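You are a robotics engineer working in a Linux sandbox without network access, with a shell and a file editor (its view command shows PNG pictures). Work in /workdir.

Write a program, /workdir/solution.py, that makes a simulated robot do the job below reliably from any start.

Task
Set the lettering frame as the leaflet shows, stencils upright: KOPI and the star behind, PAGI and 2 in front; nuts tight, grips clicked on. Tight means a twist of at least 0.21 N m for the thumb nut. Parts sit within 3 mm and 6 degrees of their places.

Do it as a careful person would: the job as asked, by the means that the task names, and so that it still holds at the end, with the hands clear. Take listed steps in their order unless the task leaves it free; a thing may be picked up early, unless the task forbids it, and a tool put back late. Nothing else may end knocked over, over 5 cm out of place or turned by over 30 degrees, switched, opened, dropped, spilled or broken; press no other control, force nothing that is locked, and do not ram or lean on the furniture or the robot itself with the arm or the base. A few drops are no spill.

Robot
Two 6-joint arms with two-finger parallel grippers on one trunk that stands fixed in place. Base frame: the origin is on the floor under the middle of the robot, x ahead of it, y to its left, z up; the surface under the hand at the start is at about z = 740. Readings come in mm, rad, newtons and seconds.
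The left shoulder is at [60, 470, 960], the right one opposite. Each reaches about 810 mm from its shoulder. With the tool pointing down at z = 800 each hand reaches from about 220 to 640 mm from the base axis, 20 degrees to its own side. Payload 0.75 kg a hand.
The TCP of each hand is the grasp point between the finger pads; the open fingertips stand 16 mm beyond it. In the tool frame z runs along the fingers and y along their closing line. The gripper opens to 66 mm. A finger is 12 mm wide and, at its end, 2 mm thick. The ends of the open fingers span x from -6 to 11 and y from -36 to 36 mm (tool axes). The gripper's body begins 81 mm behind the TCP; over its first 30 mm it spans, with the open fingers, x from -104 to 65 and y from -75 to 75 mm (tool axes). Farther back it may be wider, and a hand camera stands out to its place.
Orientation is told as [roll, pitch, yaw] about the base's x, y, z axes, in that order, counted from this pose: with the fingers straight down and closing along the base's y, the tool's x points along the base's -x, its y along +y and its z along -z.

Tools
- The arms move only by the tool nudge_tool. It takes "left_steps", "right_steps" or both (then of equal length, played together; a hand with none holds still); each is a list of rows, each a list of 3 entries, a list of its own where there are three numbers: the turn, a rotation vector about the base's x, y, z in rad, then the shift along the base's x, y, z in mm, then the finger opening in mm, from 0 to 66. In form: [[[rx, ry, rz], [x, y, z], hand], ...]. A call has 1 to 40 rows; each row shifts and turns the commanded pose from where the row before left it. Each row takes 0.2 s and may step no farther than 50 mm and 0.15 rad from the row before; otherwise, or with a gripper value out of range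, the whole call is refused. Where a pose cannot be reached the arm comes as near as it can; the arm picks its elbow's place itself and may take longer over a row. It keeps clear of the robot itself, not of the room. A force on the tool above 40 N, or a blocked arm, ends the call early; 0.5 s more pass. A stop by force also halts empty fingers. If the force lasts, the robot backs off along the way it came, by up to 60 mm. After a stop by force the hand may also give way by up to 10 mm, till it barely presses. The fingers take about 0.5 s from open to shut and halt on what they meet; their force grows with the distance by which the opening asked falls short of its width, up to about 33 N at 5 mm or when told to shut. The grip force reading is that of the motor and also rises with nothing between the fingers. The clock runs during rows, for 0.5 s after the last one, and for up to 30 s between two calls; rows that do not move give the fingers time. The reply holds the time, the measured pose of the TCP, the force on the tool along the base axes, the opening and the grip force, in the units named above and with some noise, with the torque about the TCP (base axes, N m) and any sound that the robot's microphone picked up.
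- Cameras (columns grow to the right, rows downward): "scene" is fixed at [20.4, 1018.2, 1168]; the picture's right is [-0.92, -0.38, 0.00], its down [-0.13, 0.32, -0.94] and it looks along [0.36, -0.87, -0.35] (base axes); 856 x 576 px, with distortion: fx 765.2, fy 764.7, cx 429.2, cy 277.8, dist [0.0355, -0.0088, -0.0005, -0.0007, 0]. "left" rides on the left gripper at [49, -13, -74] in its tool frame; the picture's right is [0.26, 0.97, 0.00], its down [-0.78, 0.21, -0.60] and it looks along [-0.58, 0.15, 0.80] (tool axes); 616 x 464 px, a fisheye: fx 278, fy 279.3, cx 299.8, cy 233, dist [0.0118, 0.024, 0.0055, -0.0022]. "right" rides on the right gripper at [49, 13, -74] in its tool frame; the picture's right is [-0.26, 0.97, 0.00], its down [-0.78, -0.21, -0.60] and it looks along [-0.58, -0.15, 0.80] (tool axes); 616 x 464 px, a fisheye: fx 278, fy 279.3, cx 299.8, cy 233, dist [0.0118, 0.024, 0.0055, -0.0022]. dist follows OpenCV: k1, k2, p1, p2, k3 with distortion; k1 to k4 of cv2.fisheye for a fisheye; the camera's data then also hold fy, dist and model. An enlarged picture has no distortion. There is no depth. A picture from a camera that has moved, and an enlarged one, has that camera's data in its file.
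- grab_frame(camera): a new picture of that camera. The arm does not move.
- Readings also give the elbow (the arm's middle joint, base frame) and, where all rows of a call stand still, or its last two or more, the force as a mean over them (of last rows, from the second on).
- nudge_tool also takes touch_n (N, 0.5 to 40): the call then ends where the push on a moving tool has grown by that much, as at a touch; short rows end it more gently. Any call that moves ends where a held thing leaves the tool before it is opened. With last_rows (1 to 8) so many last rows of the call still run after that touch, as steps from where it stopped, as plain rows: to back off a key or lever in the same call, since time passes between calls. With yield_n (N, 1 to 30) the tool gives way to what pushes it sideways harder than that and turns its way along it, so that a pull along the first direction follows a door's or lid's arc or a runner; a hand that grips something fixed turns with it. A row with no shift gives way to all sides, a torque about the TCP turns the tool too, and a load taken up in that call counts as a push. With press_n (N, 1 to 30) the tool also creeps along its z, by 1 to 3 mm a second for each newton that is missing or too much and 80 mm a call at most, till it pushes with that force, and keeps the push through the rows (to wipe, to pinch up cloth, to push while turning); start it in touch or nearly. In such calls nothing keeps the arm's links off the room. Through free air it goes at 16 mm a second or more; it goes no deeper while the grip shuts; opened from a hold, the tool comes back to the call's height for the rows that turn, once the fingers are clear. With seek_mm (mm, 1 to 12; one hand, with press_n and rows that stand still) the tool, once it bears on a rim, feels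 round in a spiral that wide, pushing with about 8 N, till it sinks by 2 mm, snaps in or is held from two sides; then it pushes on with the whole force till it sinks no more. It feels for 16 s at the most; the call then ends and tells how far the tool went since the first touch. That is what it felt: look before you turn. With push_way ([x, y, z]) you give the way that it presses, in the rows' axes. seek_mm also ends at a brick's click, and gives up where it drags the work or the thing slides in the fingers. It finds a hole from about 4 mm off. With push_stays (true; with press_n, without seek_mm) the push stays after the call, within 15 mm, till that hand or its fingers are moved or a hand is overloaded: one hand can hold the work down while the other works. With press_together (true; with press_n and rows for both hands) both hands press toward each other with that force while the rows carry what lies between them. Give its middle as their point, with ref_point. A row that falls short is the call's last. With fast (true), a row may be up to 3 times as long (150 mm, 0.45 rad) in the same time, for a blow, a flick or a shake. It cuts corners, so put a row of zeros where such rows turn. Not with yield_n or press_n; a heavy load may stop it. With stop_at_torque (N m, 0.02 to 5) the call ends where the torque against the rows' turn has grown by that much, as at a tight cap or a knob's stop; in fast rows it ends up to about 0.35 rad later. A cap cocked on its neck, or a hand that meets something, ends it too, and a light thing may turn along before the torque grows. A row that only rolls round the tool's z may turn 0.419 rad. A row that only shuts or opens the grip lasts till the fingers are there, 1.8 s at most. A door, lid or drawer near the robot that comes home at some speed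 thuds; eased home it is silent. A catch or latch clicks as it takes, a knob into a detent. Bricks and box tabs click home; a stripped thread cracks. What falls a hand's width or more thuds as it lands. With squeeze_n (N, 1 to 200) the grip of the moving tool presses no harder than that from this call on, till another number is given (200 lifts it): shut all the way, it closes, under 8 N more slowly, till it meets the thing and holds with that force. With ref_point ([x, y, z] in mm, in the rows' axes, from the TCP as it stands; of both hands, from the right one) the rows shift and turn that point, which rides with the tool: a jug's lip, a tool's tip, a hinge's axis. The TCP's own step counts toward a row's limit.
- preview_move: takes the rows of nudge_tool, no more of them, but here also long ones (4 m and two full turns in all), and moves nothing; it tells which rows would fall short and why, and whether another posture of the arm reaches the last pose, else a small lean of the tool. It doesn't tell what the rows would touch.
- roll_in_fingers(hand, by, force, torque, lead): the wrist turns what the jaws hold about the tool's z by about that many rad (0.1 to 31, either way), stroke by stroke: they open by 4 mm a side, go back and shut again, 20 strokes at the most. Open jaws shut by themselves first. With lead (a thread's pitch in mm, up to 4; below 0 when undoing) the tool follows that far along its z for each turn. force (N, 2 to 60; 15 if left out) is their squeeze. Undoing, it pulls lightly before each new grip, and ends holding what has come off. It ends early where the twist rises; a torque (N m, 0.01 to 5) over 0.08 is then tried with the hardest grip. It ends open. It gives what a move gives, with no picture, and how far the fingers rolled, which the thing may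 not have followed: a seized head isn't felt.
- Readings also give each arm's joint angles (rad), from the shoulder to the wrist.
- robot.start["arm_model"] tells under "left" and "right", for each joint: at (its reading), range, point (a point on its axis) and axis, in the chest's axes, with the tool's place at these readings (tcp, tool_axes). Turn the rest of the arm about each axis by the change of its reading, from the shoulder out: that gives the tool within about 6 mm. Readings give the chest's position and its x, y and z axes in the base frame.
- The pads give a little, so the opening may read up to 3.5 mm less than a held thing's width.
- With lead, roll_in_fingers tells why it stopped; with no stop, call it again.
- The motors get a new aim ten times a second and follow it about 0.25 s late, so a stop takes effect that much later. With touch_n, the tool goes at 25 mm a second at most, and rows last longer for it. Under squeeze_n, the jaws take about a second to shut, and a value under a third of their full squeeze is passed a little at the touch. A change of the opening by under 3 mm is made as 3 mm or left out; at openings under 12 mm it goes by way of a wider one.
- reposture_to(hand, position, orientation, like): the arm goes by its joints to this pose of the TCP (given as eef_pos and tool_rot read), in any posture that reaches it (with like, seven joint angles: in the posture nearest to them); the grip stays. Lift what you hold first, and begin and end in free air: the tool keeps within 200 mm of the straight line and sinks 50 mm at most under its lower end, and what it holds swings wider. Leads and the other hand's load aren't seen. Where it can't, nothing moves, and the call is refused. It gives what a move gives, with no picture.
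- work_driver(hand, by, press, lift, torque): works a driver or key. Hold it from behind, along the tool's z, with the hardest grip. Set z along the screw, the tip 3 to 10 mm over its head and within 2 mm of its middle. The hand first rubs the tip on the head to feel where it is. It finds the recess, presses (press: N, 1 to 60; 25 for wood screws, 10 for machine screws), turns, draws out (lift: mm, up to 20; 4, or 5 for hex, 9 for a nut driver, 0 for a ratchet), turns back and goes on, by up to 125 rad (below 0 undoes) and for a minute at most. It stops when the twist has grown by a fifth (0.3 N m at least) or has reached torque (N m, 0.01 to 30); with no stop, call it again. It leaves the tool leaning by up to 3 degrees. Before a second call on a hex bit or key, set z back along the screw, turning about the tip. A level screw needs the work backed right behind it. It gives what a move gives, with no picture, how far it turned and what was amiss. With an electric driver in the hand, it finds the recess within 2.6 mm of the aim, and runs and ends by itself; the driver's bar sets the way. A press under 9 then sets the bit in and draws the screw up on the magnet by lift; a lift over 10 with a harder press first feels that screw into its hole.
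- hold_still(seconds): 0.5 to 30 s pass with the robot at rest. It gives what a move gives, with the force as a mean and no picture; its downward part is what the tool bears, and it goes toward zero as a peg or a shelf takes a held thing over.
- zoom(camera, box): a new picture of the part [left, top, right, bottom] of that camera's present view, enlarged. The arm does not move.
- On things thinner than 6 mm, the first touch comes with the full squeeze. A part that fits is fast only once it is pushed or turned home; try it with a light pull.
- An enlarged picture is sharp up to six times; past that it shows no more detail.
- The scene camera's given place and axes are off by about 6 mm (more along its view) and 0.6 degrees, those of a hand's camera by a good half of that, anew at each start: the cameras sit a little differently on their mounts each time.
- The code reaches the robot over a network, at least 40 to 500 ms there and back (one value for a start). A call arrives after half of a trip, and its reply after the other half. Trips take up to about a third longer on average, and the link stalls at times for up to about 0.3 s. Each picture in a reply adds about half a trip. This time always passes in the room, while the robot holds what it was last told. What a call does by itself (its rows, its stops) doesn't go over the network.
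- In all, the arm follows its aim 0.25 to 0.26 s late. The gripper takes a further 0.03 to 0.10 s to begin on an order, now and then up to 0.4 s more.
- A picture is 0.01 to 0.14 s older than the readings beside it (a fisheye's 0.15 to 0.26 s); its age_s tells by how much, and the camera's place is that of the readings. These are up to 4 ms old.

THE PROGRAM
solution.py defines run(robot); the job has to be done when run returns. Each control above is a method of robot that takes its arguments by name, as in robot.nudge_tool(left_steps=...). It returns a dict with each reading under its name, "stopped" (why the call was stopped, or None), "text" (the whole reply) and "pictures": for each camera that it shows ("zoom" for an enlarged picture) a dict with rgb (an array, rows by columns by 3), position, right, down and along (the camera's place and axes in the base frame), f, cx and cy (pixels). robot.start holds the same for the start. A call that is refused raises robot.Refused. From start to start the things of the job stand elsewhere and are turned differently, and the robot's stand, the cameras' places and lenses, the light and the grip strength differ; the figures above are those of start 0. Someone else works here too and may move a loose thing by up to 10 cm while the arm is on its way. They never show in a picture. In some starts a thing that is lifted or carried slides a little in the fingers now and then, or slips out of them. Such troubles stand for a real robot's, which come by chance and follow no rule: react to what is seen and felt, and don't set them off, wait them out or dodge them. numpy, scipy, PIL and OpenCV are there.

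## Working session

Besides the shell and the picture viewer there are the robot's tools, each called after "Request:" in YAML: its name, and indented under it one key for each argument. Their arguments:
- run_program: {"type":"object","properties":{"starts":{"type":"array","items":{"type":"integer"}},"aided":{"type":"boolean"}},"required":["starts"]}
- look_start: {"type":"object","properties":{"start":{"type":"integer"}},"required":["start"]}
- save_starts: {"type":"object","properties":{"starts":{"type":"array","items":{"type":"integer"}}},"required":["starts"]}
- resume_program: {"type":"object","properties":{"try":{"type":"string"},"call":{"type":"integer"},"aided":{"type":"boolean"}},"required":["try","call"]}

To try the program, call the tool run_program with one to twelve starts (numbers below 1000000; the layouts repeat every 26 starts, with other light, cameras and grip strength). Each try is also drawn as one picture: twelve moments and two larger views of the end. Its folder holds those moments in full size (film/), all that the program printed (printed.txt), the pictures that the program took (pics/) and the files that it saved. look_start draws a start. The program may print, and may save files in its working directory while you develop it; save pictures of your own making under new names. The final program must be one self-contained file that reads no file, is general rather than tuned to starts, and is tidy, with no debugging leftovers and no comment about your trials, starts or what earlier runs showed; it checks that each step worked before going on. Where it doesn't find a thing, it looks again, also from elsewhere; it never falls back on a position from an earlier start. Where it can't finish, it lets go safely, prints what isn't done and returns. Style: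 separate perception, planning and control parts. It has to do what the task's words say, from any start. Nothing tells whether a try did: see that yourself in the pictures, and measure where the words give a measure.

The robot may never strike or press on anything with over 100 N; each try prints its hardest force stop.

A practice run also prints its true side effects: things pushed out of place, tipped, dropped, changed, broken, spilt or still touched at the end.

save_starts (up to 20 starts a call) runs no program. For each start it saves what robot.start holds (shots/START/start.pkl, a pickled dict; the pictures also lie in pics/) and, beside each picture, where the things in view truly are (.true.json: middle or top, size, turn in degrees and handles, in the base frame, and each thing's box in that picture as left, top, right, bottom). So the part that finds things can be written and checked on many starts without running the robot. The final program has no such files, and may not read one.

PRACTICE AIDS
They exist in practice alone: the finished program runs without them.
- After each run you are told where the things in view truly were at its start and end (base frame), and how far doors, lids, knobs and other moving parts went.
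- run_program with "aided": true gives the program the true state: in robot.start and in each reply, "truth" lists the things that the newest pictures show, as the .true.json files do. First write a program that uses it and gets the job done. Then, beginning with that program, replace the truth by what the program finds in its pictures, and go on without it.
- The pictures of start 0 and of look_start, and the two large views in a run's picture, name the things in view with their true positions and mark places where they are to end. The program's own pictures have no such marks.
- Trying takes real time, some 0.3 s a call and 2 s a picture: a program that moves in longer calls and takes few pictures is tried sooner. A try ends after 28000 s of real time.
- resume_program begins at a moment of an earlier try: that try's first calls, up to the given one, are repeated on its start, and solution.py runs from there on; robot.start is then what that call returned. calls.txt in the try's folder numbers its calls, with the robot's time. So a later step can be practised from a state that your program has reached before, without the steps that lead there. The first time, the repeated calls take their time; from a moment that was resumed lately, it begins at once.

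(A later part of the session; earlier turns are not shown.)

View /workdir/dev/a.png

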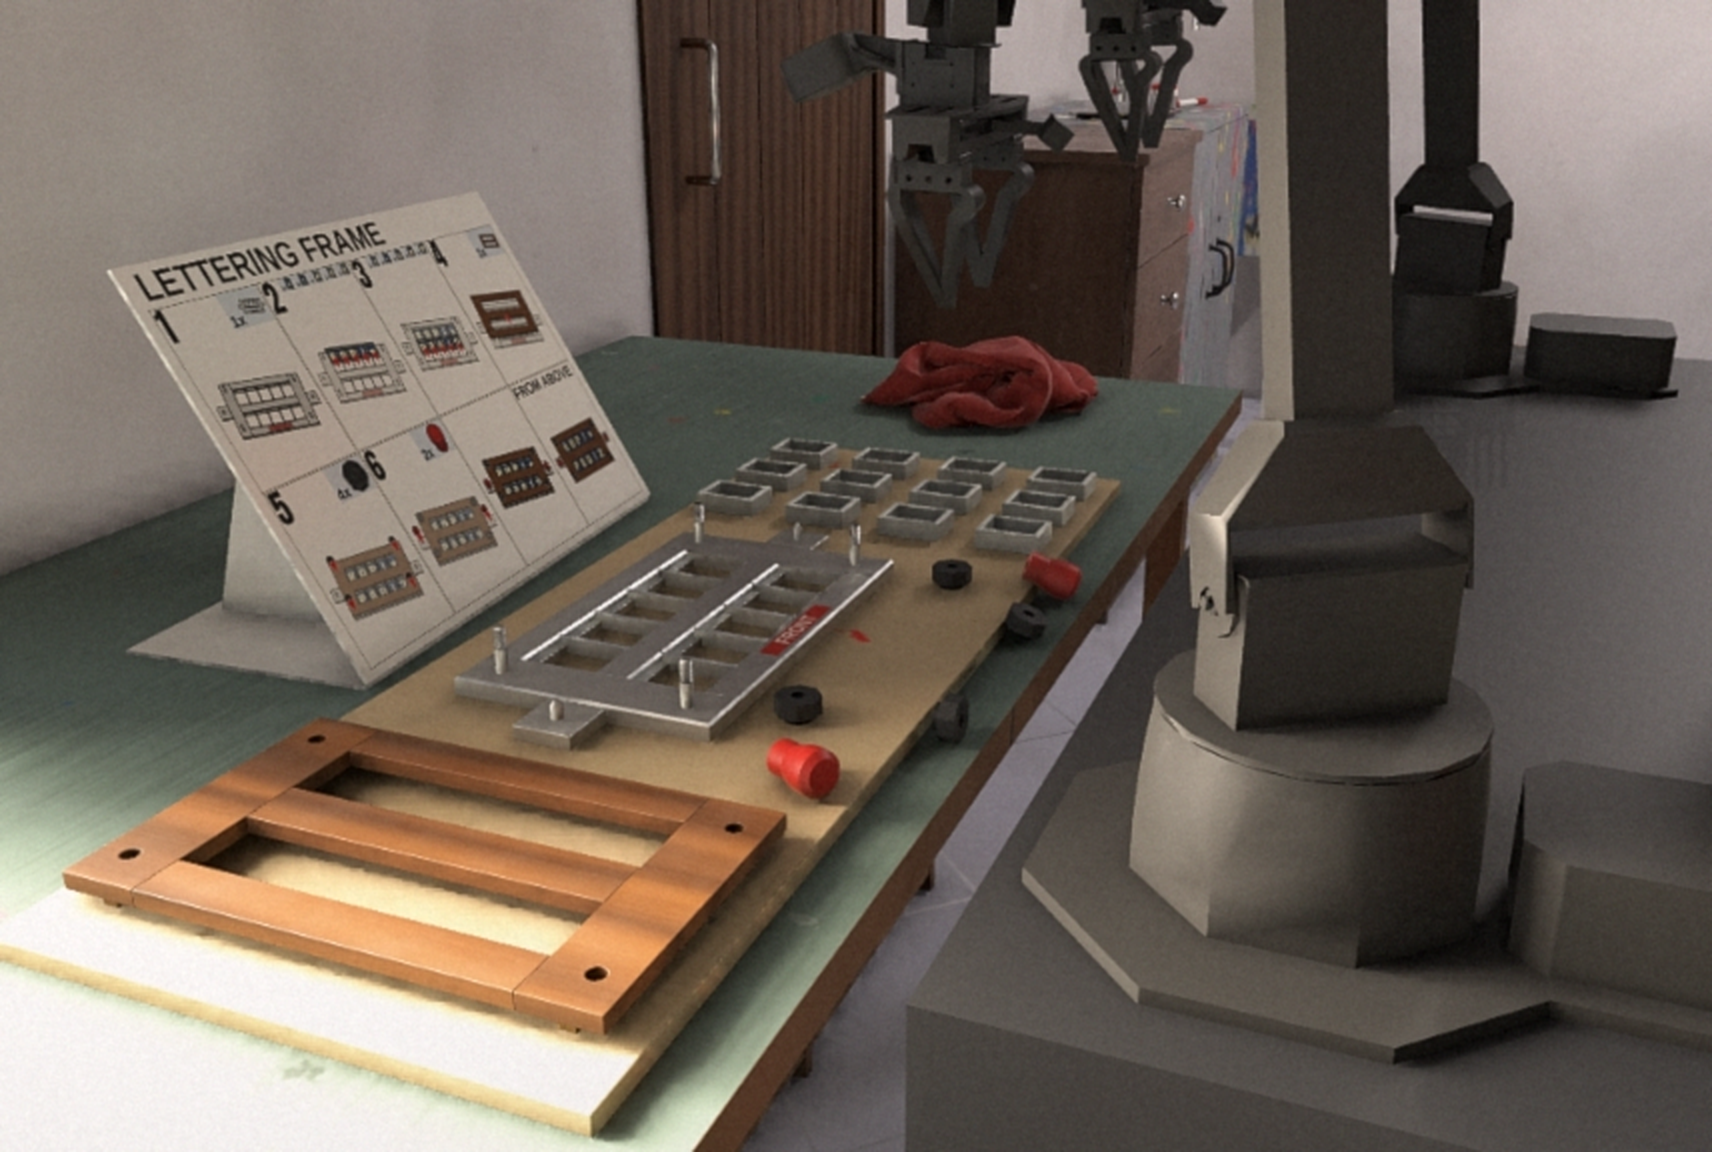

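View /workdir/dev/b.png

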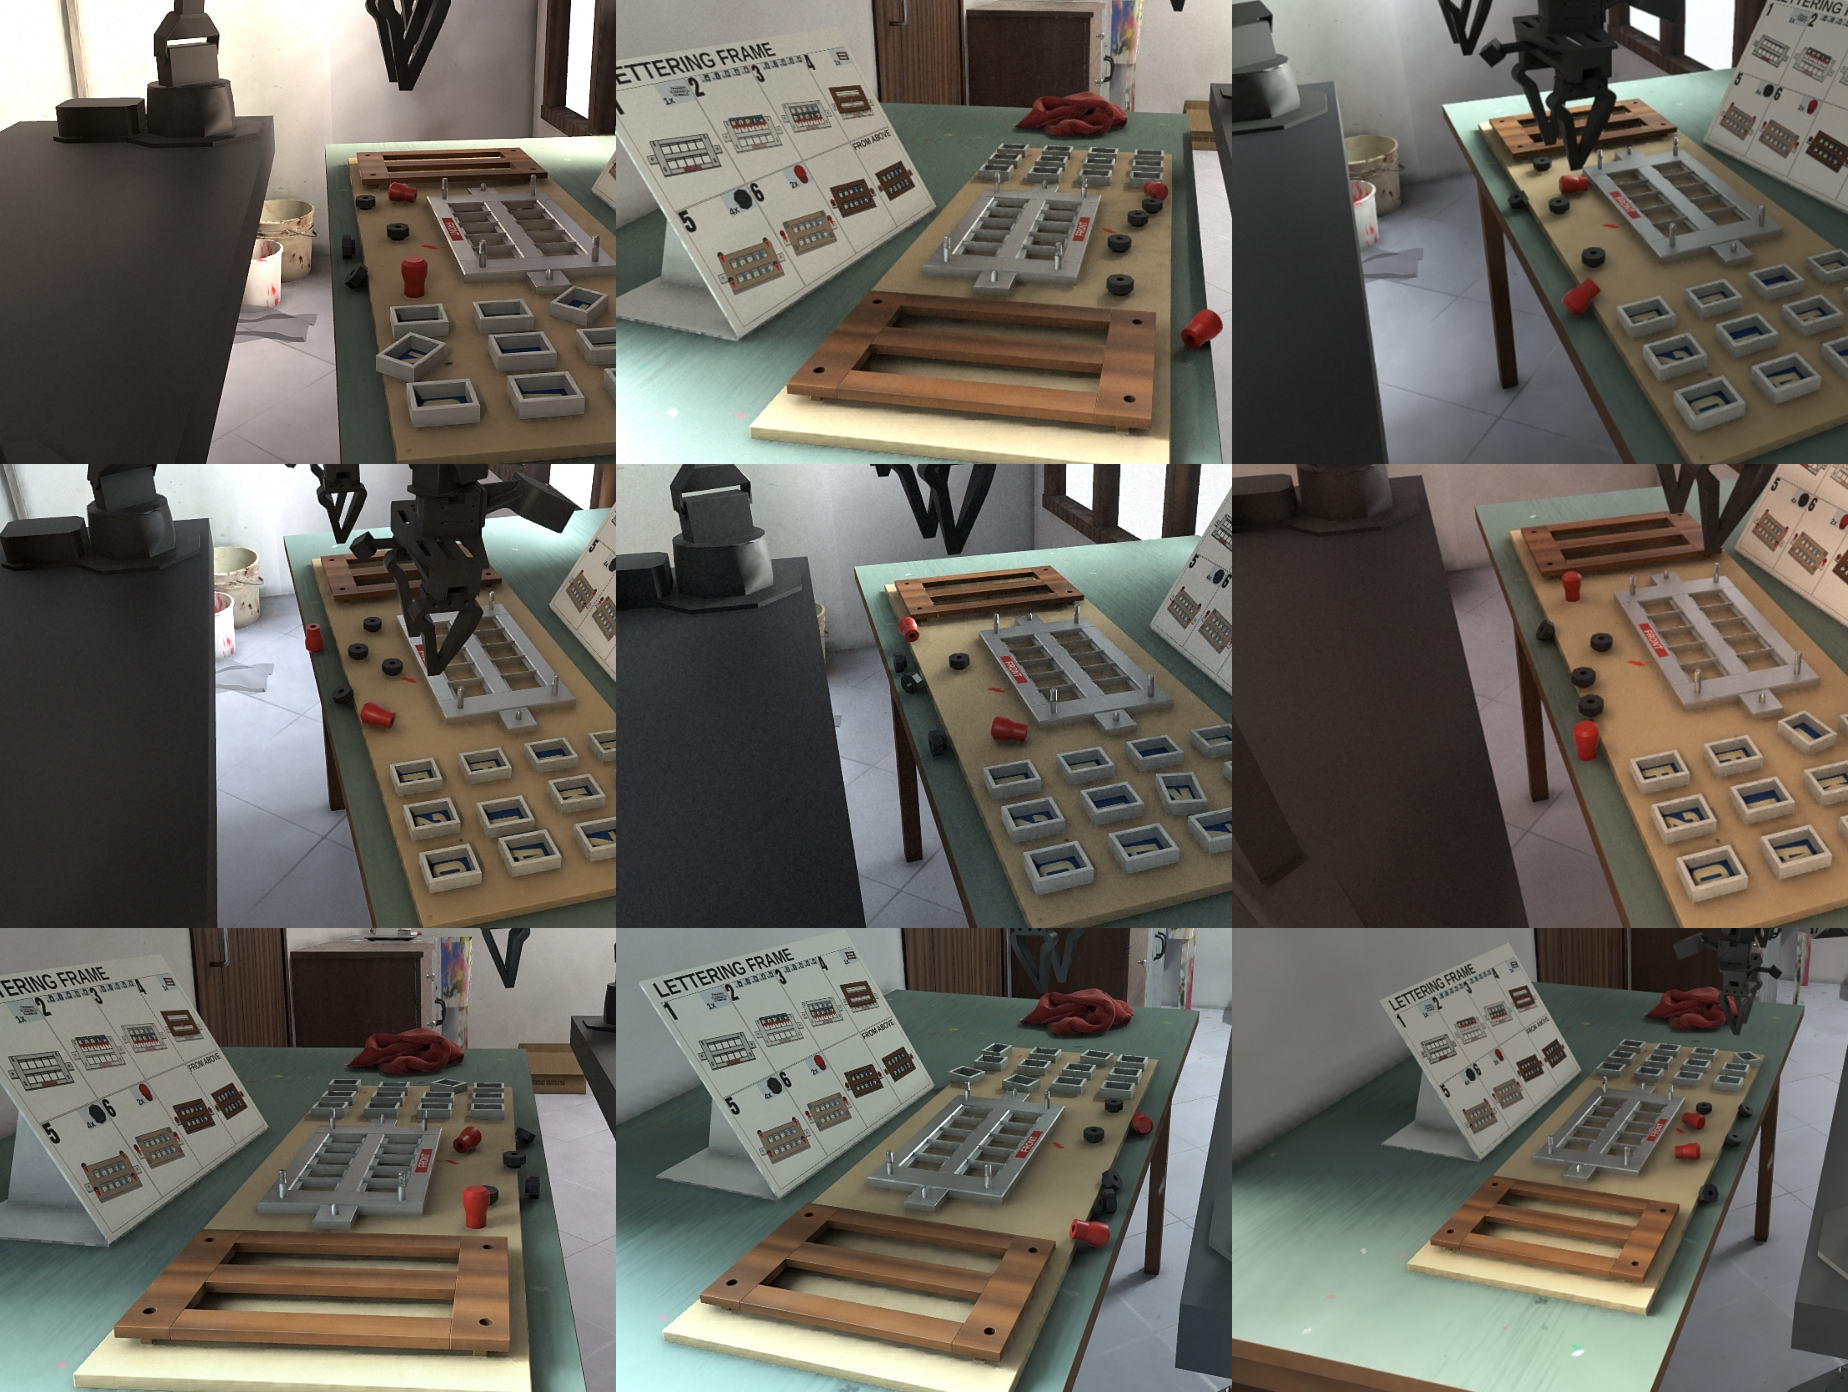

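Request:
run_program:
  starts: [0]
  aided: true

```text
start 0: the program ran to its end; ended at 4 s after 10 calls; force stops 0; side effects: none; picture: runs/003_start0/film.png
truly, at the start (base frame, mm): letter k stencil middle [513.0, -162.0, 760.0], turned -90.0 degrees; letter o stencil middle [347.0, -234.0, 760.0], turned -90.0 degrees; letter p stencil middle [596.0, -90.0, 760.0], turned -90.0 degrees; letter i stencil middle [430.0, -162.0, 760.0], turned -90.0 degrees; star stencil middle [596.0, -234.0, 760.0], turned -90.0 degrees; letter p stencil middle [347.0, -90.0, 760.0], turned -90.0 degrees; letter a stencil middle [430.0, -234.0, 760.0], turned -90.0 degrees; letter g stencil middle [596.0, -162.0, 760.0], turned -90.0 degrees; letter i stencil middle [513.0, -90.0, 760.0], turned -90.0 degrees; number two stencil middle [347.0, -162.0, 760.0], turned -90.0 degrees; clamp plate middle [471.0, 485.0, 765.0], turned 0.0 degrees; thumb nut middle [292.0, 61.0, 750.0], turned -146.0 degrees; thumb nut middle [290.0, 229.0, 754.0], turned 89.0 degrees; thumb nut middle [376.0, 261.0, 760.0], turned -26.0 degrees; thumb nut middle [362.0, 16.0, 760.0], turned -115.0 degrees; lifting grip middle [337.0, 339.0, 765.0], turned -30.0 degrees
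truly, at the end (base frame, mm): letter k stencil middle [513.0, -162.0, 760.0], turned -90.0 degrees; letter o stencil middle [347.0, -234.0, 760.0], turned -90.0 degrees; letter p stencil middle [596.0, -90.0, 760.0], turned -90.0 degrees; letter i stencil middle [430.0, -162.0, 760.0], turned -90.0 degrees; star stencil middle [596.0, -234.0, 760.0], turned -90.0 degrees; letter p stencil middle [347.0, -90.0, 760.0], turned -90.0 degrees; letter a stencil middle [430.0, -234.0, 760.0], turned -90.0 degrees; letter g stencil middle [596.0, -162.0, 760.0], turned -90.0 degrees; letter i stencil middle [513.0, -90.0, 760.0], turned -90.0 degrees; number two stencil middle [347.0, -162.0, 760.0], turned -90.0 degrees; clamp plate middle [471.0, 485.0, 765.0], turned 0.0 degrees; thumb nut middle [292.0, 61.0, 750.0], turned -146.0 degrees; thumb nut middle [290.0, 229.0, 754.0], turned 89.0 degrees; thumb nut middle [376.0, 261.0, 760.0], turned -26.0 degrees; thumb nut middle [362.0, 16.0, 760.0], turned -115.0 degrees; lifting grip middle [337.0, 339.0, 765.0], turned -30.0 degrees
2.30 times; it has an f, cx and cy of its own
{'position': array([  20.4, 1018.2, 1168. ]), 'right': array([-0.9246, -0.3809,  0.    ]), 'down': array([-0.1323,  0.3211, -0.9378]), 'along': array([ 0.3572, -0.8671, -0.3472]), 'f': 1763.3, 'cx': 974.7, 'cy': 431.6, 'age_s': 0.116} (575, 856, 3)
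{'position': array([ 279.5,  121.2, 1078.9]), 'right': array([-0.2522,  0.9675,  0.0142]), 'down': array([0.7811, 0.1949, 0.5932]), 'along': array([ 0.5711,  0.1607, -0.805 ]), 'f': 470.7, 'cx': 460.6, 'cy': -18.6, 'age_s': 0.244} (616, 616, 3)
time: 3.6
left_eef_pos: [475.3, 136.2, 956.7]
left_tool_rot: [0.01, 0.012, 0.002]
left_contact_force: [-8.0, 7.2, -2.0]
left_moment: [-0.16, -0.09, -0.01]
left_opening: 65.9
left_finger_force: 0.0
left_joint angles: [0.677, 0.686, 0.0, 0.88, 0.0, 1.593, 0.677]
left_elbow: [244.0, 322.0, 1155.2]
right_eef_pos: [268.9, -105.0, 1072.6]
right_tool_rot: [-0.014, 0.007, 0.003]
right_contact_force: [1.0, 1.3, 0.2]
right_moment: [0.04, 0.04, -0.01]
right_opening: 65.9
right_finger_force: 0.1
right_joint angles: [1.051, 0.227, 0.0, 1.232, 0.0, 1.698, 1.047]
right_elbow: [122.1, -360.9, 1239.1]
left joints allow a turn about the tool's z of: [3.665, -2.269]
chest position: [0.3, -0.0, 959.8]
chest axes: [[1.0, 0.0, 0.0], [0.0, 1.0, 0.0], [0.0, 0.0, 1.0]]
dict_keys([])
taken
['Refused', '_answer', '_n', 'start']
```

```bash
cd /workdir; ls -R runs/003_start0; cat runs/003_start0/calls.txt; cat runs/003_start0/printed.txt | head -30
```

```text
runs/003_start0:
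calls.txt
film
film.png
pics
printed.txt
solution.py

runs/003_start0/film:
00_0s.png
01_0s.png
02_0s.png
03_0s.png
04_0s.png
05_0s.png
06_4s.png
07_4s.png
08_4s.png
09_4s.png
10_4s.png
11_4s.png

runs/003_start0/pics:
000_left.json
000_left.png
000_right.json
000_right.png
000_scene.json
000_scene.png
001_zoom.json
001_zoom.png
002_zoom.json
002_zoom.png
003_zoom.json
003_zoom.png
004_zoom.json
004_zoom.png
005_zoom.json
005_zoom.png
006_zoom.json
006_zoom.png
007_zoom.json
007_zoom.png
009_zoom.json
009_zoom.png
010_left.json
010_left.png
1 0.1 s zoom
2 0.4 s zoom
3 0.7 s zoom
4 1.0 s zoom
5 1.2 s zoom
6 1.5 s zoom
7 1.8 s zoom
8 3.6 s nudge_tool
9 3.8 s zoom
10 4.0 s grab_frame
2.30 times; it has an f, cx and cy of its own
{'position': array([  20.4, 1018.2, 1168. ]), 'right': array([-0.9246, -0.3809,  0.    ]), 'down': array([-0.1323,  0.3211, -0.9378]), 'along': array([ 0.3572, -0.8671, -0.3472]), 'f': 1763.3, 'cx': 974.7, 'cy': 431.6, 'age_s': 0.116} (575, 856, 3)
{'position': array([ 279.5,  121.2, 1078.9]), 'right': array([-0.2522,  0.9675,  0.0142]), 'down': array([0.7811, 0.1949, 0.5932]), 'along': array([ 0.5711,  0.1607, -0.805 ]), 'f': 470.7, 'cx': 460.6, 'cy': -18.6, 'age_s': 0.244} (616, 616, 3)
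time: 3.6
left_eef_pos: [475.3, 136.2, 956.7]
left_tool_rot: [0.01, 0.012, 0.002]
left_contact_force: [-8.0, 7.2, -2.0]
left_moment: [-0.16, -0.09, -0.01]
left_opening: 65.9
left_finger_force: 0.0
left_joint angles: [0.677, 0.686, 0.0, 0.88, 0.0, 1.593, 0.677]
left_elbow: [244.0, 322.0, 1155.2]
right_eef_pos: [268.9, -105.0, 1072.6]
right_tool_rot: [-0.014, 0.007, 0.003]
right_contact_force: [1.0, 1.3, 0.2]
right_moment: [0.04, 0.04, -0.01]
right_opening: 65.9
right_finger_force: 0.1
right_joint angles: [1.051, 0.227, 0.0, 1.232, 0.0, 1.698, 1.047]
right_elbow: [122.1, -360.9, 1239.1]
left joints allow a turn about the tool's z of: [3.665, -2.269]
chest position: [0.3, -0.0, 959.8]
chest axes: [[1.0, 0.0, 0.0], [0.0, 1.0, 0.0], [0.0, 0.0, 1.0]]
dict_keys([])
taken
['Refused', '_answer', '_n', 'start']
```

View /workdir/runs/003_start0/film.png

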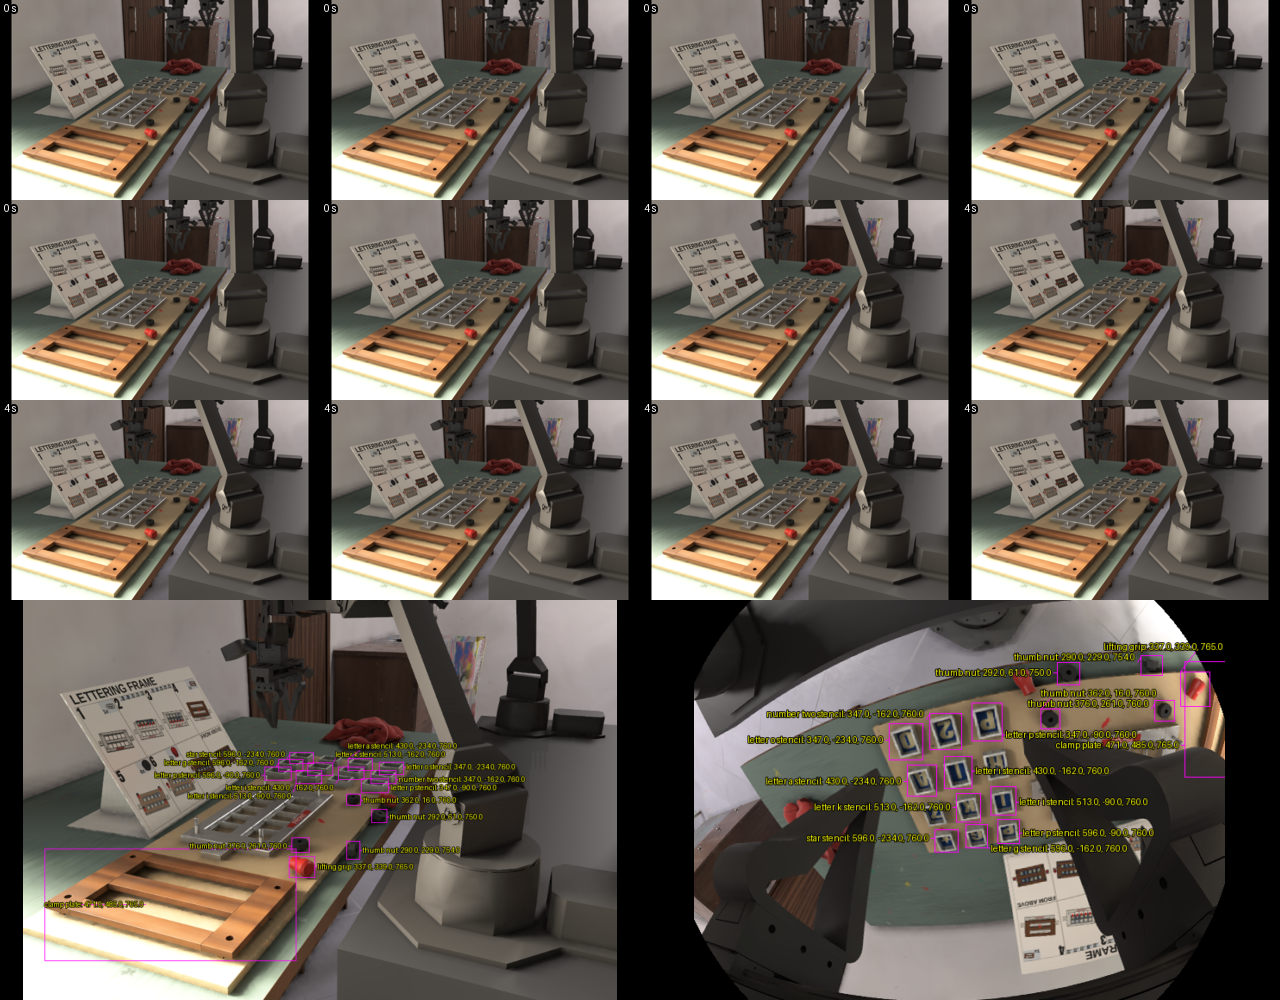

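```bash
cd /workdir; cat > dev/mont.py <<'E'
import sys
from PIL import Image
def mont(files,out,cols=3,scale=1.0,rot=0):
    ims=[Image.open(f).convert('RGB') for f in files]
    if rot: ims=[i.rotate(rot,expand=True) for i in ims]
    if scale!=1: ims=[i.resize((int(i.width*scale),int(i.height*scale)),Image.LANCZOS) for i in ims]
    w=max(i.width for i in ims);h=max(i.height for i in ims)
    rows=(len(ims)+cols-1)//cols
    W=Image.new('RGB',(w*cols,h*rows))
    from PIL import ImageDraw
    for k,i in enumerate(ims):
        ImageDraw.Draw(i).text((3,3),files[k].split('/')[-1],fill=(255,255,0))
        W.paste(i,(w*(k%cols),h*(k//cols)))
    W.save(out)
if __name__=='__main__':
    mont(sys.argv[4:],sys.argv[1],int(sys.argv[2]),float(sys.argv[3]))
E
P=runs/003_start0/pics; python3 dev/mont.py dev/a.png 2 1 $P/00[1-4]_zoom.png; python3 -c "
from PIL import Image
Image.open('$P/009_zoom.png').rotate(180).resize((1232,1232),Image.LANCZOS).save('dev/b.png')"
```

```text
(no output)
```

View /workdir/dev/a.png

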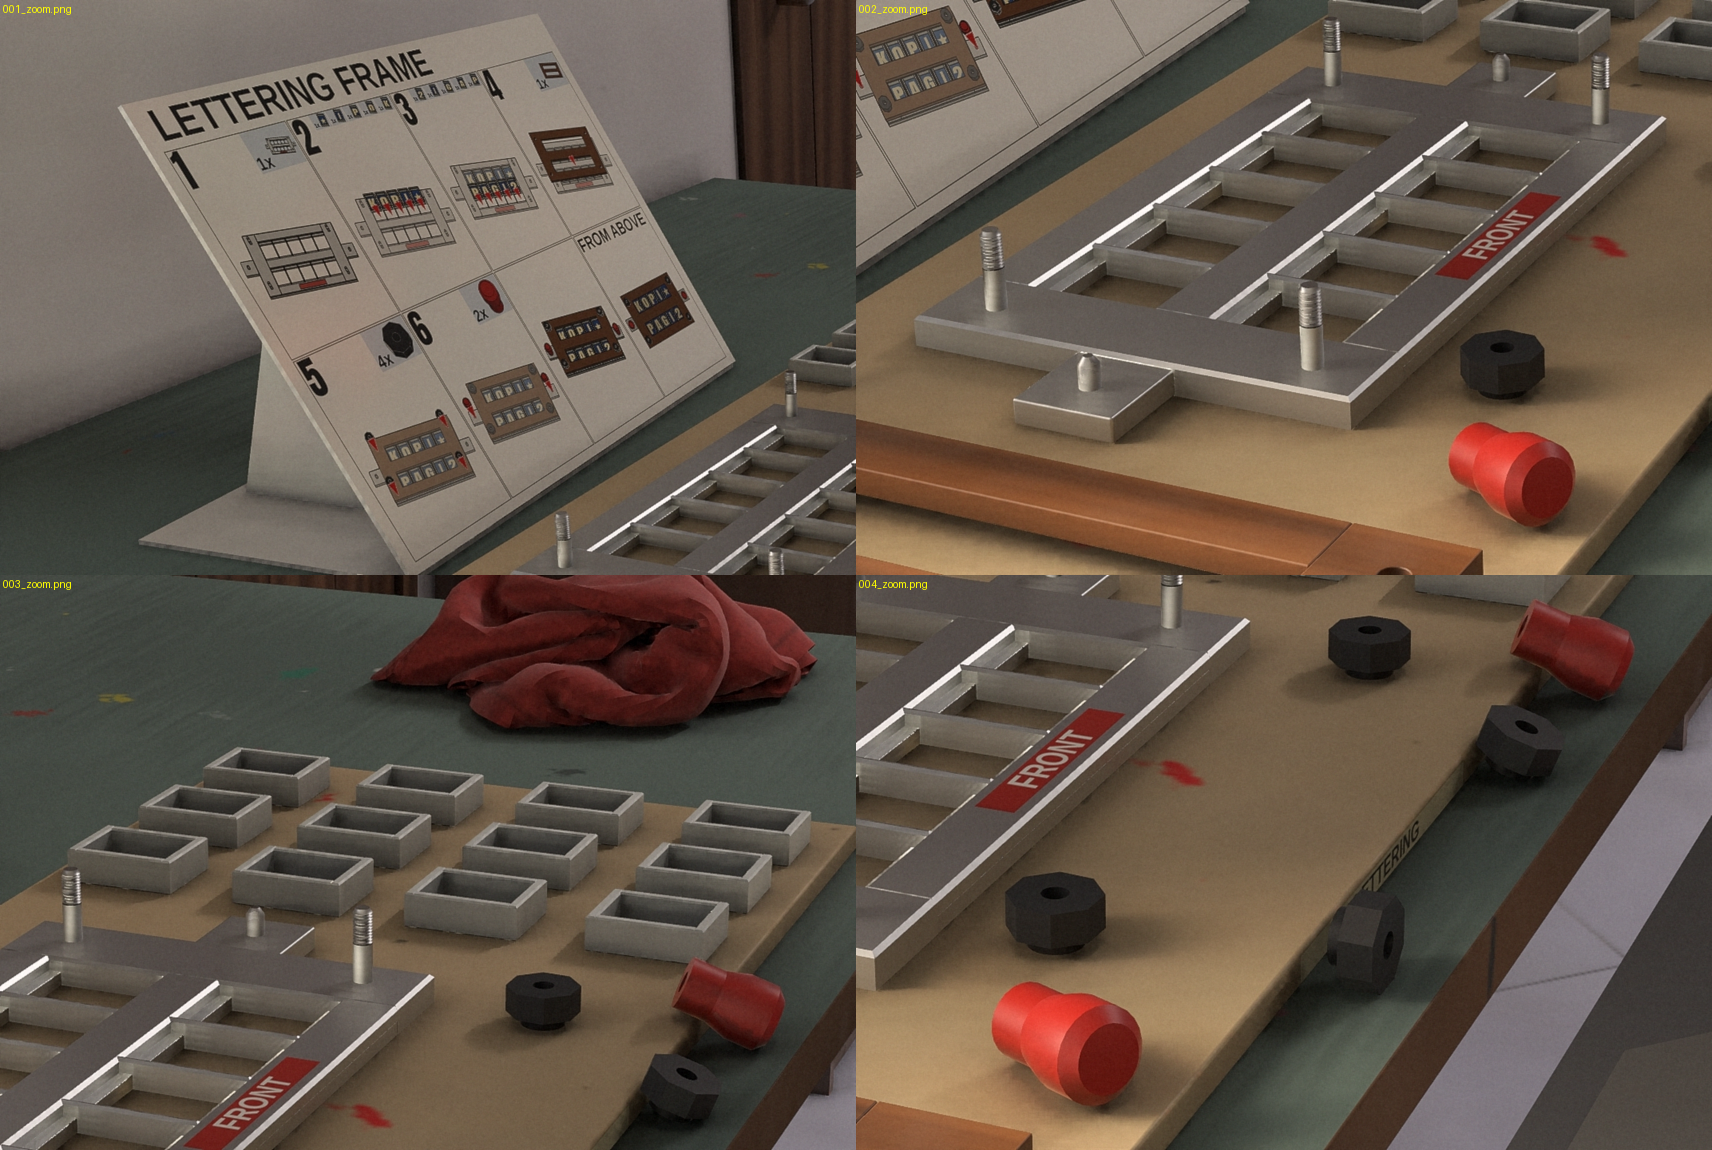

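View /workdir/dev/b.png

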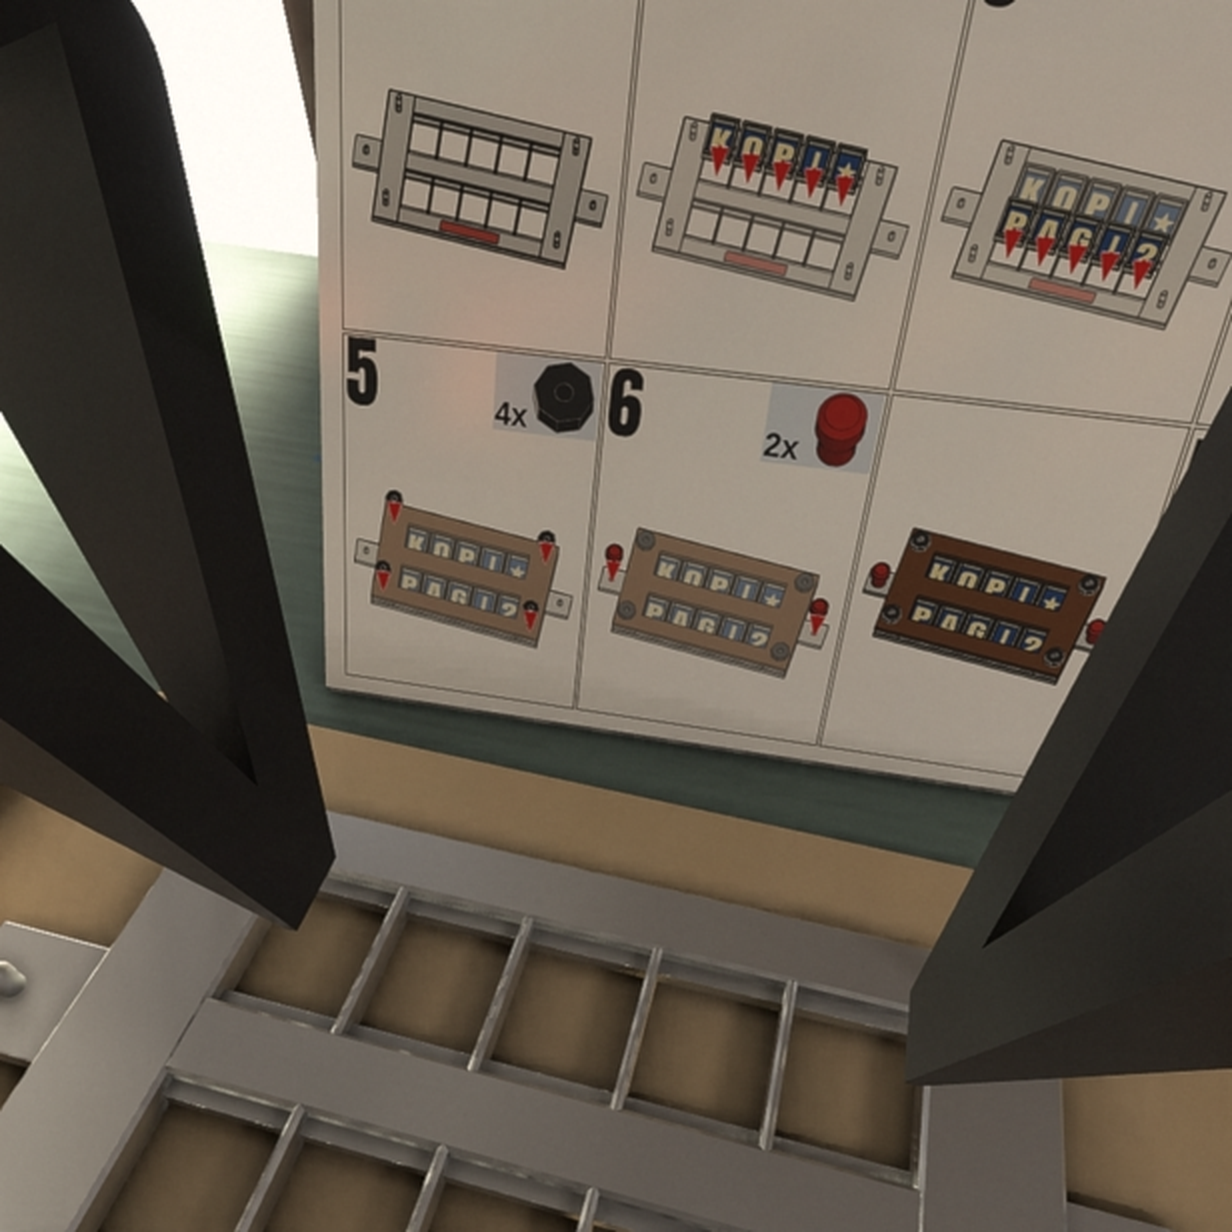

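```bash
cd /workdir; cat > solution.py <<'E'
import numpy as np, pickle, time
from scipy.spatial.transform import Rotation as Rot
LOG=[]
def run(robot):
    st=dict(robot.start)
    cmd={h:[np.array(st[h+'_eef_pos'],float),Rot.from_euler('xyz',st[h+'_tool_rot'])] for h in ('left','right')}
    last=[st]
    def go(h,p,rv=(0,0,0),o=66,**kw):
        p=np.array(p,float);R=Rot.from_rotvec(rv)
        d=p-cmd[h][0];w=(R*cmd[h][1].inv()).as_rotvec()
        n=int(max(np.linalg.norm(d)/35,np.linalg.norm(w)/.12))+1
        rows=[[list(w/n),list(d/n),o]]*n+[[[0,0,0],[0,0,0],o]]*2
        t=time.time()
        r=robot.nudge_tool(**{h+'_steps':rows},**kw)
        cmd[h]=[p,R];last[0]=r
        print(h,p,rv,'->',r[h+'_eef_pos'],r[h+'_tool_rot'],r[h+'_contact_force'],r['stopped'],'t',r['time'],'real',round(time.time()-t,2))
        return r
    def pic(h,box=None):
        t=time.time()
        r=robot.grab_frame(camera=h) if box is None else robot.zoom(camera=h,box=box)
        p=list(r['pictures'].values())[0]
        LOG.append(dict(h=h,pic=p,read={k:v for k,v in last[0].items() if k!='pictures'},keys=list(r.keys())))
        print('pic',round(time.time()-t,2),list(r.keys()))
    go('right',[300,-250,1000])
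    for p in [[430,185,900],[430,100,860],[430,280,860],[500,185,850],[380,300,840],[400,485,900],[330,485,860],[500,485,860]]:
        go('left',p);pic('left')
    go('left',[430,300,900],(0,0,1.2));pic('left')
    go('left',[430,185,900],(0,0,-1.2));pic('left')
    go('left',[430,185,900],(0,0,0),0);pic('left')
    go('left',[430,185,900],(0,0,0),30);pic('left')
    go('left',[350,300,1000])
    for p in [[400,-162,900],[350,-162,840],[480,-162,840]]:
        go('right',p);pic('right')
    r=robot.preview_move(right_steps=[[[0,0,0],[0,0,-60],66]]+[[[0,0,0],[20,0,0],66]]*10)
    print(r['text'])
    pickle.dump(LOG,open('log.pkl','wb'))
E
```

```text
(no output)
```

Request:
run_program:
  starts: [0]

```text
start 0: the program ran to its end; ended at 44 s after 33 calls; force stops 0; side effects: none; picture: runs/004_start0/film.png
truly, at the start (base frame, mm): letter k stencil middle [513.0, -162.0, 760.0], turned -90.0 degrees; letter o stencil middle [347.0, -234.0, 760.0], turned -90.0 degrees; letter p stencil middle [596.0, -90.0, 760.0], turned -90.0 degrees; letter i stencil middle [430.0, -162.0, 760.0], turned -90.0 degrees; star stencil middle [596.0, -234.0, 760.0], turned -90.0 degrees; letter p stencil middle [347.0, -90.0, 760.0], turned -90.0 degrees; letter a stencil middle [430.0, -234.0, 760.0], turned -90.0 degrees; letter g stencil middle [596.0, -162.0, 760.0], turned -90.0 degrees; letter i stencil middle [513.0, -90.0, 760.0], turned -90.0 degrees; number two stencil middle [347.0, -162.0, 760.0], turned -90.0 degrees; clamp plate middle [471.0, 485.0, 765.0], turned 0.0 degrees; thumb nut middle [292.0, 61.0, 750.0], turned -146.0 degrees; thumb nut middle [290.0, 229.0, 754.0], turned 89.0 degrees; thumb nut middle [376.0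, 261.0, 760.0], turned -26.0 degrees; thumb nut middle [362.0, 16.0, 760.0], turned -115.0 degrees; lifting grip middle [337.0, 339.0, 765.0], turned -30.0 degrees
truly, at the end (base frame, mm): letter k stencil middle [513.0, -162.0, 760.0], turned -90.0 degrees; letter o stencil middle [347.0, -234.0, 760.0], turned -90.0 degrees; letter p stencil middle [596.0, -90.0, 760.0], turned -90.0 degrees; letter i stencil middle [430.0, -162.0, 760.0], turned -90.0 degrees; star stencil middle [596.0, -234.0, 760.0], turned -90.0 degrees; letter p stencil middle [347.0, -90.0, 760.0], turned -90.0 degrees; letter a stencil middle [430.0, -234.0, 760.0], turned -90.0 degrees; letter g stencil middle [596.0, -162.0, 760.0], turned -90.0 degrees; letter i stencil middle [513.0, -90.0, 760.0], turned -90.0 degrees; number two stencil middle [347.0, -162.0, 760.0], turned -90.0 degrees; clamp plate middle [471.0, 485.0, 765.0], turned 0.0 degrees; thumb nut middle [292.0, 61.0, 750.0], turned -146.0 degrees; thumb nut middle [290.0, 229.0, 754.0], turned 89.0 degrees; thumb nut middle [376.0, 261.0, 760.0], turned -26.0 degrees; thumb nut middle [362.0, 16.0, 760.0], turned -115.0 degrees; lifting grip middle [337.0, 339.0, 765.0], turned -30.0 degrees
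 (0, 0, 0) -> [427.5, 280.4, 855.8] [0.0, 0.016, 0.002] [7.0, -3.7, -1.2] None t 8.6 real 1.49
pic 0.72 ['stopped', 'text', 'taken', 'pictures']
left [500. 185. 850.] (0, 0, 0) -> [496.5, 187.4, 849.2] [-0.007, 0.002, -0.002] [-7.7, 4.4, -1.3] None t 10.7 real 1.23
pic 0.8 ['stopped', 'text', 'taken', 'pictures']
left [380. 300. 840.] (0, 0, 0) -> [377.8, 300.2, 839.1] [-0.002, 0.01, -0.002] [5.1, -2.6, -1.3] None t 13.1 real 1.45
pic 1.04 ['stopped', 'text', 'taken', 'pictures']
left [400. 485. 900.] (0, 0, 0) -> [394.8, 483.6, 896.3] [-0.016, 0.021, 0.0] [-0.1, -0.6, -3.8] None t 15.7 real 1.56
pic 0.73 ['stopped', 'text', 'taken', 'pictures']
left [330. 485. 860.] (0, 0, 0) -> [328.3, 483.5, 862.7] [-0.016, 0.009, -0.002] [4.9, -0.2, -1.4] None t 17.7 real 1.15
pic 0.72 ['stopped', 'text', 'taken', 'pictures']
left [500. 485. 860.] (0, 0, 0) -> [496.2, 485.2, 861.6] [-0.017, 0.002, 0.002] [-6.3, 0.0, -0.4] None t 20.0 real 1.4
pic 0.9 ['stopped', 'text', 'taken', 'pictures']
left [430. 300. 900.] (0, 0, 1.2) -> [424.7, 302.3, 892.2] [0.021, -0.014, 1.198] [0.8, 0.0, -3.8] None t 23.6 real 1.89
pic 0.84 ['stopped', 'text', 'taken', 'pictures']
left [430. 185. 900.] (0, 0, -1.2) -> [428.2, 187.0, 900.7] [-0.023, 0.002, -1.189] [-5.7, 5.2, 0.4] None t 29.2 real 3.14
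pic 0.93 ['stopped', 'text', 'taken', 'pictures']
left [430. 185. 900.] (0, 0, 0) -> [429.5, 185.7, 898.7] [-0.007, 0.005, -0.002] [3.5, -2.5, 0.8] None t 32.7 real 1.86
pic 0.69 ['stopped', 'text', 'taken', 'pictures']
left [430. 185. 900.] (0, 0, 0) -> [429.5, 185.7, 898.7] [-0.007, 0.007, -0.002] [-2.1, 0.5, 0.3] None t 34.9 real 1.1
pic 0.89 ['stopped', 'text', 'taken', 'pictures']
left [ 350.  300. 1000.] (0, 0, 0) -> [351.3, 297.1, 998.4] [-0.009, 0.005, 0.004] [5.4, -3.5, 1.0] None t 37.3 real 1.37
right [ 400. -162.  900.] (0, 0, 0) -> [394.8, -165.3, 901.0] [-0.002, 0.009, 0.0] [-4.3, -4.5, 1.1] None t 39.3 real 1.34
pic 0.74 ['stopped', 'text', 'taken', 'pictures']
right [ 350. -162.  840.] (0, 0, 0) -> [348.1, -165.1, 837.2] [-0.005, 0.01, -0.001] [3.3, 4.4, -0.9] None t 41.3 real 1.14
pic 0.91 ['stopped', 'text', 'taken', 'pictures']
right [ 480. -162.  840.] (0, 0, 0) -> [476.5, -165.3, 840.0] [0.003, 0.005, -0.005] [-5.4, -4.4, 0.6] None t 43.4 real 1.21
pic 0.69 ['stopped', 'text', 'taken', 'pictures']
right hand would fall short: row 7, 8, 9, 10, 11 (row 7: joint 2 at its end (1 is at the shoulder); short by 19.0 mm and 0.0 rad; no clear posture reaches the last pose from here)
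```

Request:
look_start:
  start: 4

```text
time: 0.0
left_eef_pos: [338.1, 100.1, 1014.1]
left_tool_rot: [0.014, 0.01, -0.004]
left_contact_force: [-0.1, -0.3, -0.1]
left_moment: [0.0, -0.05, -0.01]
left_opening: 65.9
left_finger_force: 0.1
left_joint angles: [0.927, 0.379, 0.0, 1.201, 0.0, 1.58, 0.922]
left_elbow: [160.0, 337.1, 1217.0]
right_eef_pos: [364.6, -201.3, 985.2]
right_tool_rot: [-0.009, 0.012, 0.002]
right_contact_force: [0.2, -0.9, 0.1]
right_moment: [0.02, 0.04, 0.02]
right_opening: 65.9
right_finger_force: 0.0
right_joint angles: [0.723, 0.19, 0.0, 1.578, 0.002, 1.391, 0.719]
right_elbow: [146.0, -393.9, 1243.0]
chest position: [-0.1, -0.0, 960.0]
chest axes: [[1.0, 0.0, 0.0], [0.0, 1.0, 0.0], [0.0, 0.0, 1.0]]
pictures: runs/005_start4/pics/000_scene.png, runs/005_start4/pics/000_right.png, runs/005_start4/pics/000_left.png
```

```bash
cd /workdir; ls runs/004_start0 runs/004_start0/pics | head -60 | tr '\n' ' '; P=runs/004_start0/pics; python3 dev/mont.py dev/a.png 3 1 $(ls $P/0*_left.png | tail -n +2) $(ls $P/0*_right.png | tail -n +2)
```

```text
runs/004_start0: calls.txt film film.png log.pkl pics printed.txt solution.py  runs/004_start0/pics: 000_left.json 000_left.png 000_right.json 000_right.png 000_scene.json 000_scene.png 003_left.json 003_left.png 006_left.json 006_left.png 008_left.json 008_left.png 010_left.json 010_left.png 013_left.json 013_left.png 015_left.json 015_left.png 017_left.json 017_left.png 020_left.json 020_left.png 022_left.json 022_left.png 025_left.json 025_left.png 027_left.json 027_left.png 030_left.json 030_left.png 033_right.json 033_right.png 036_right.json 036_right.png 038_right.json 038_right.png 
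```

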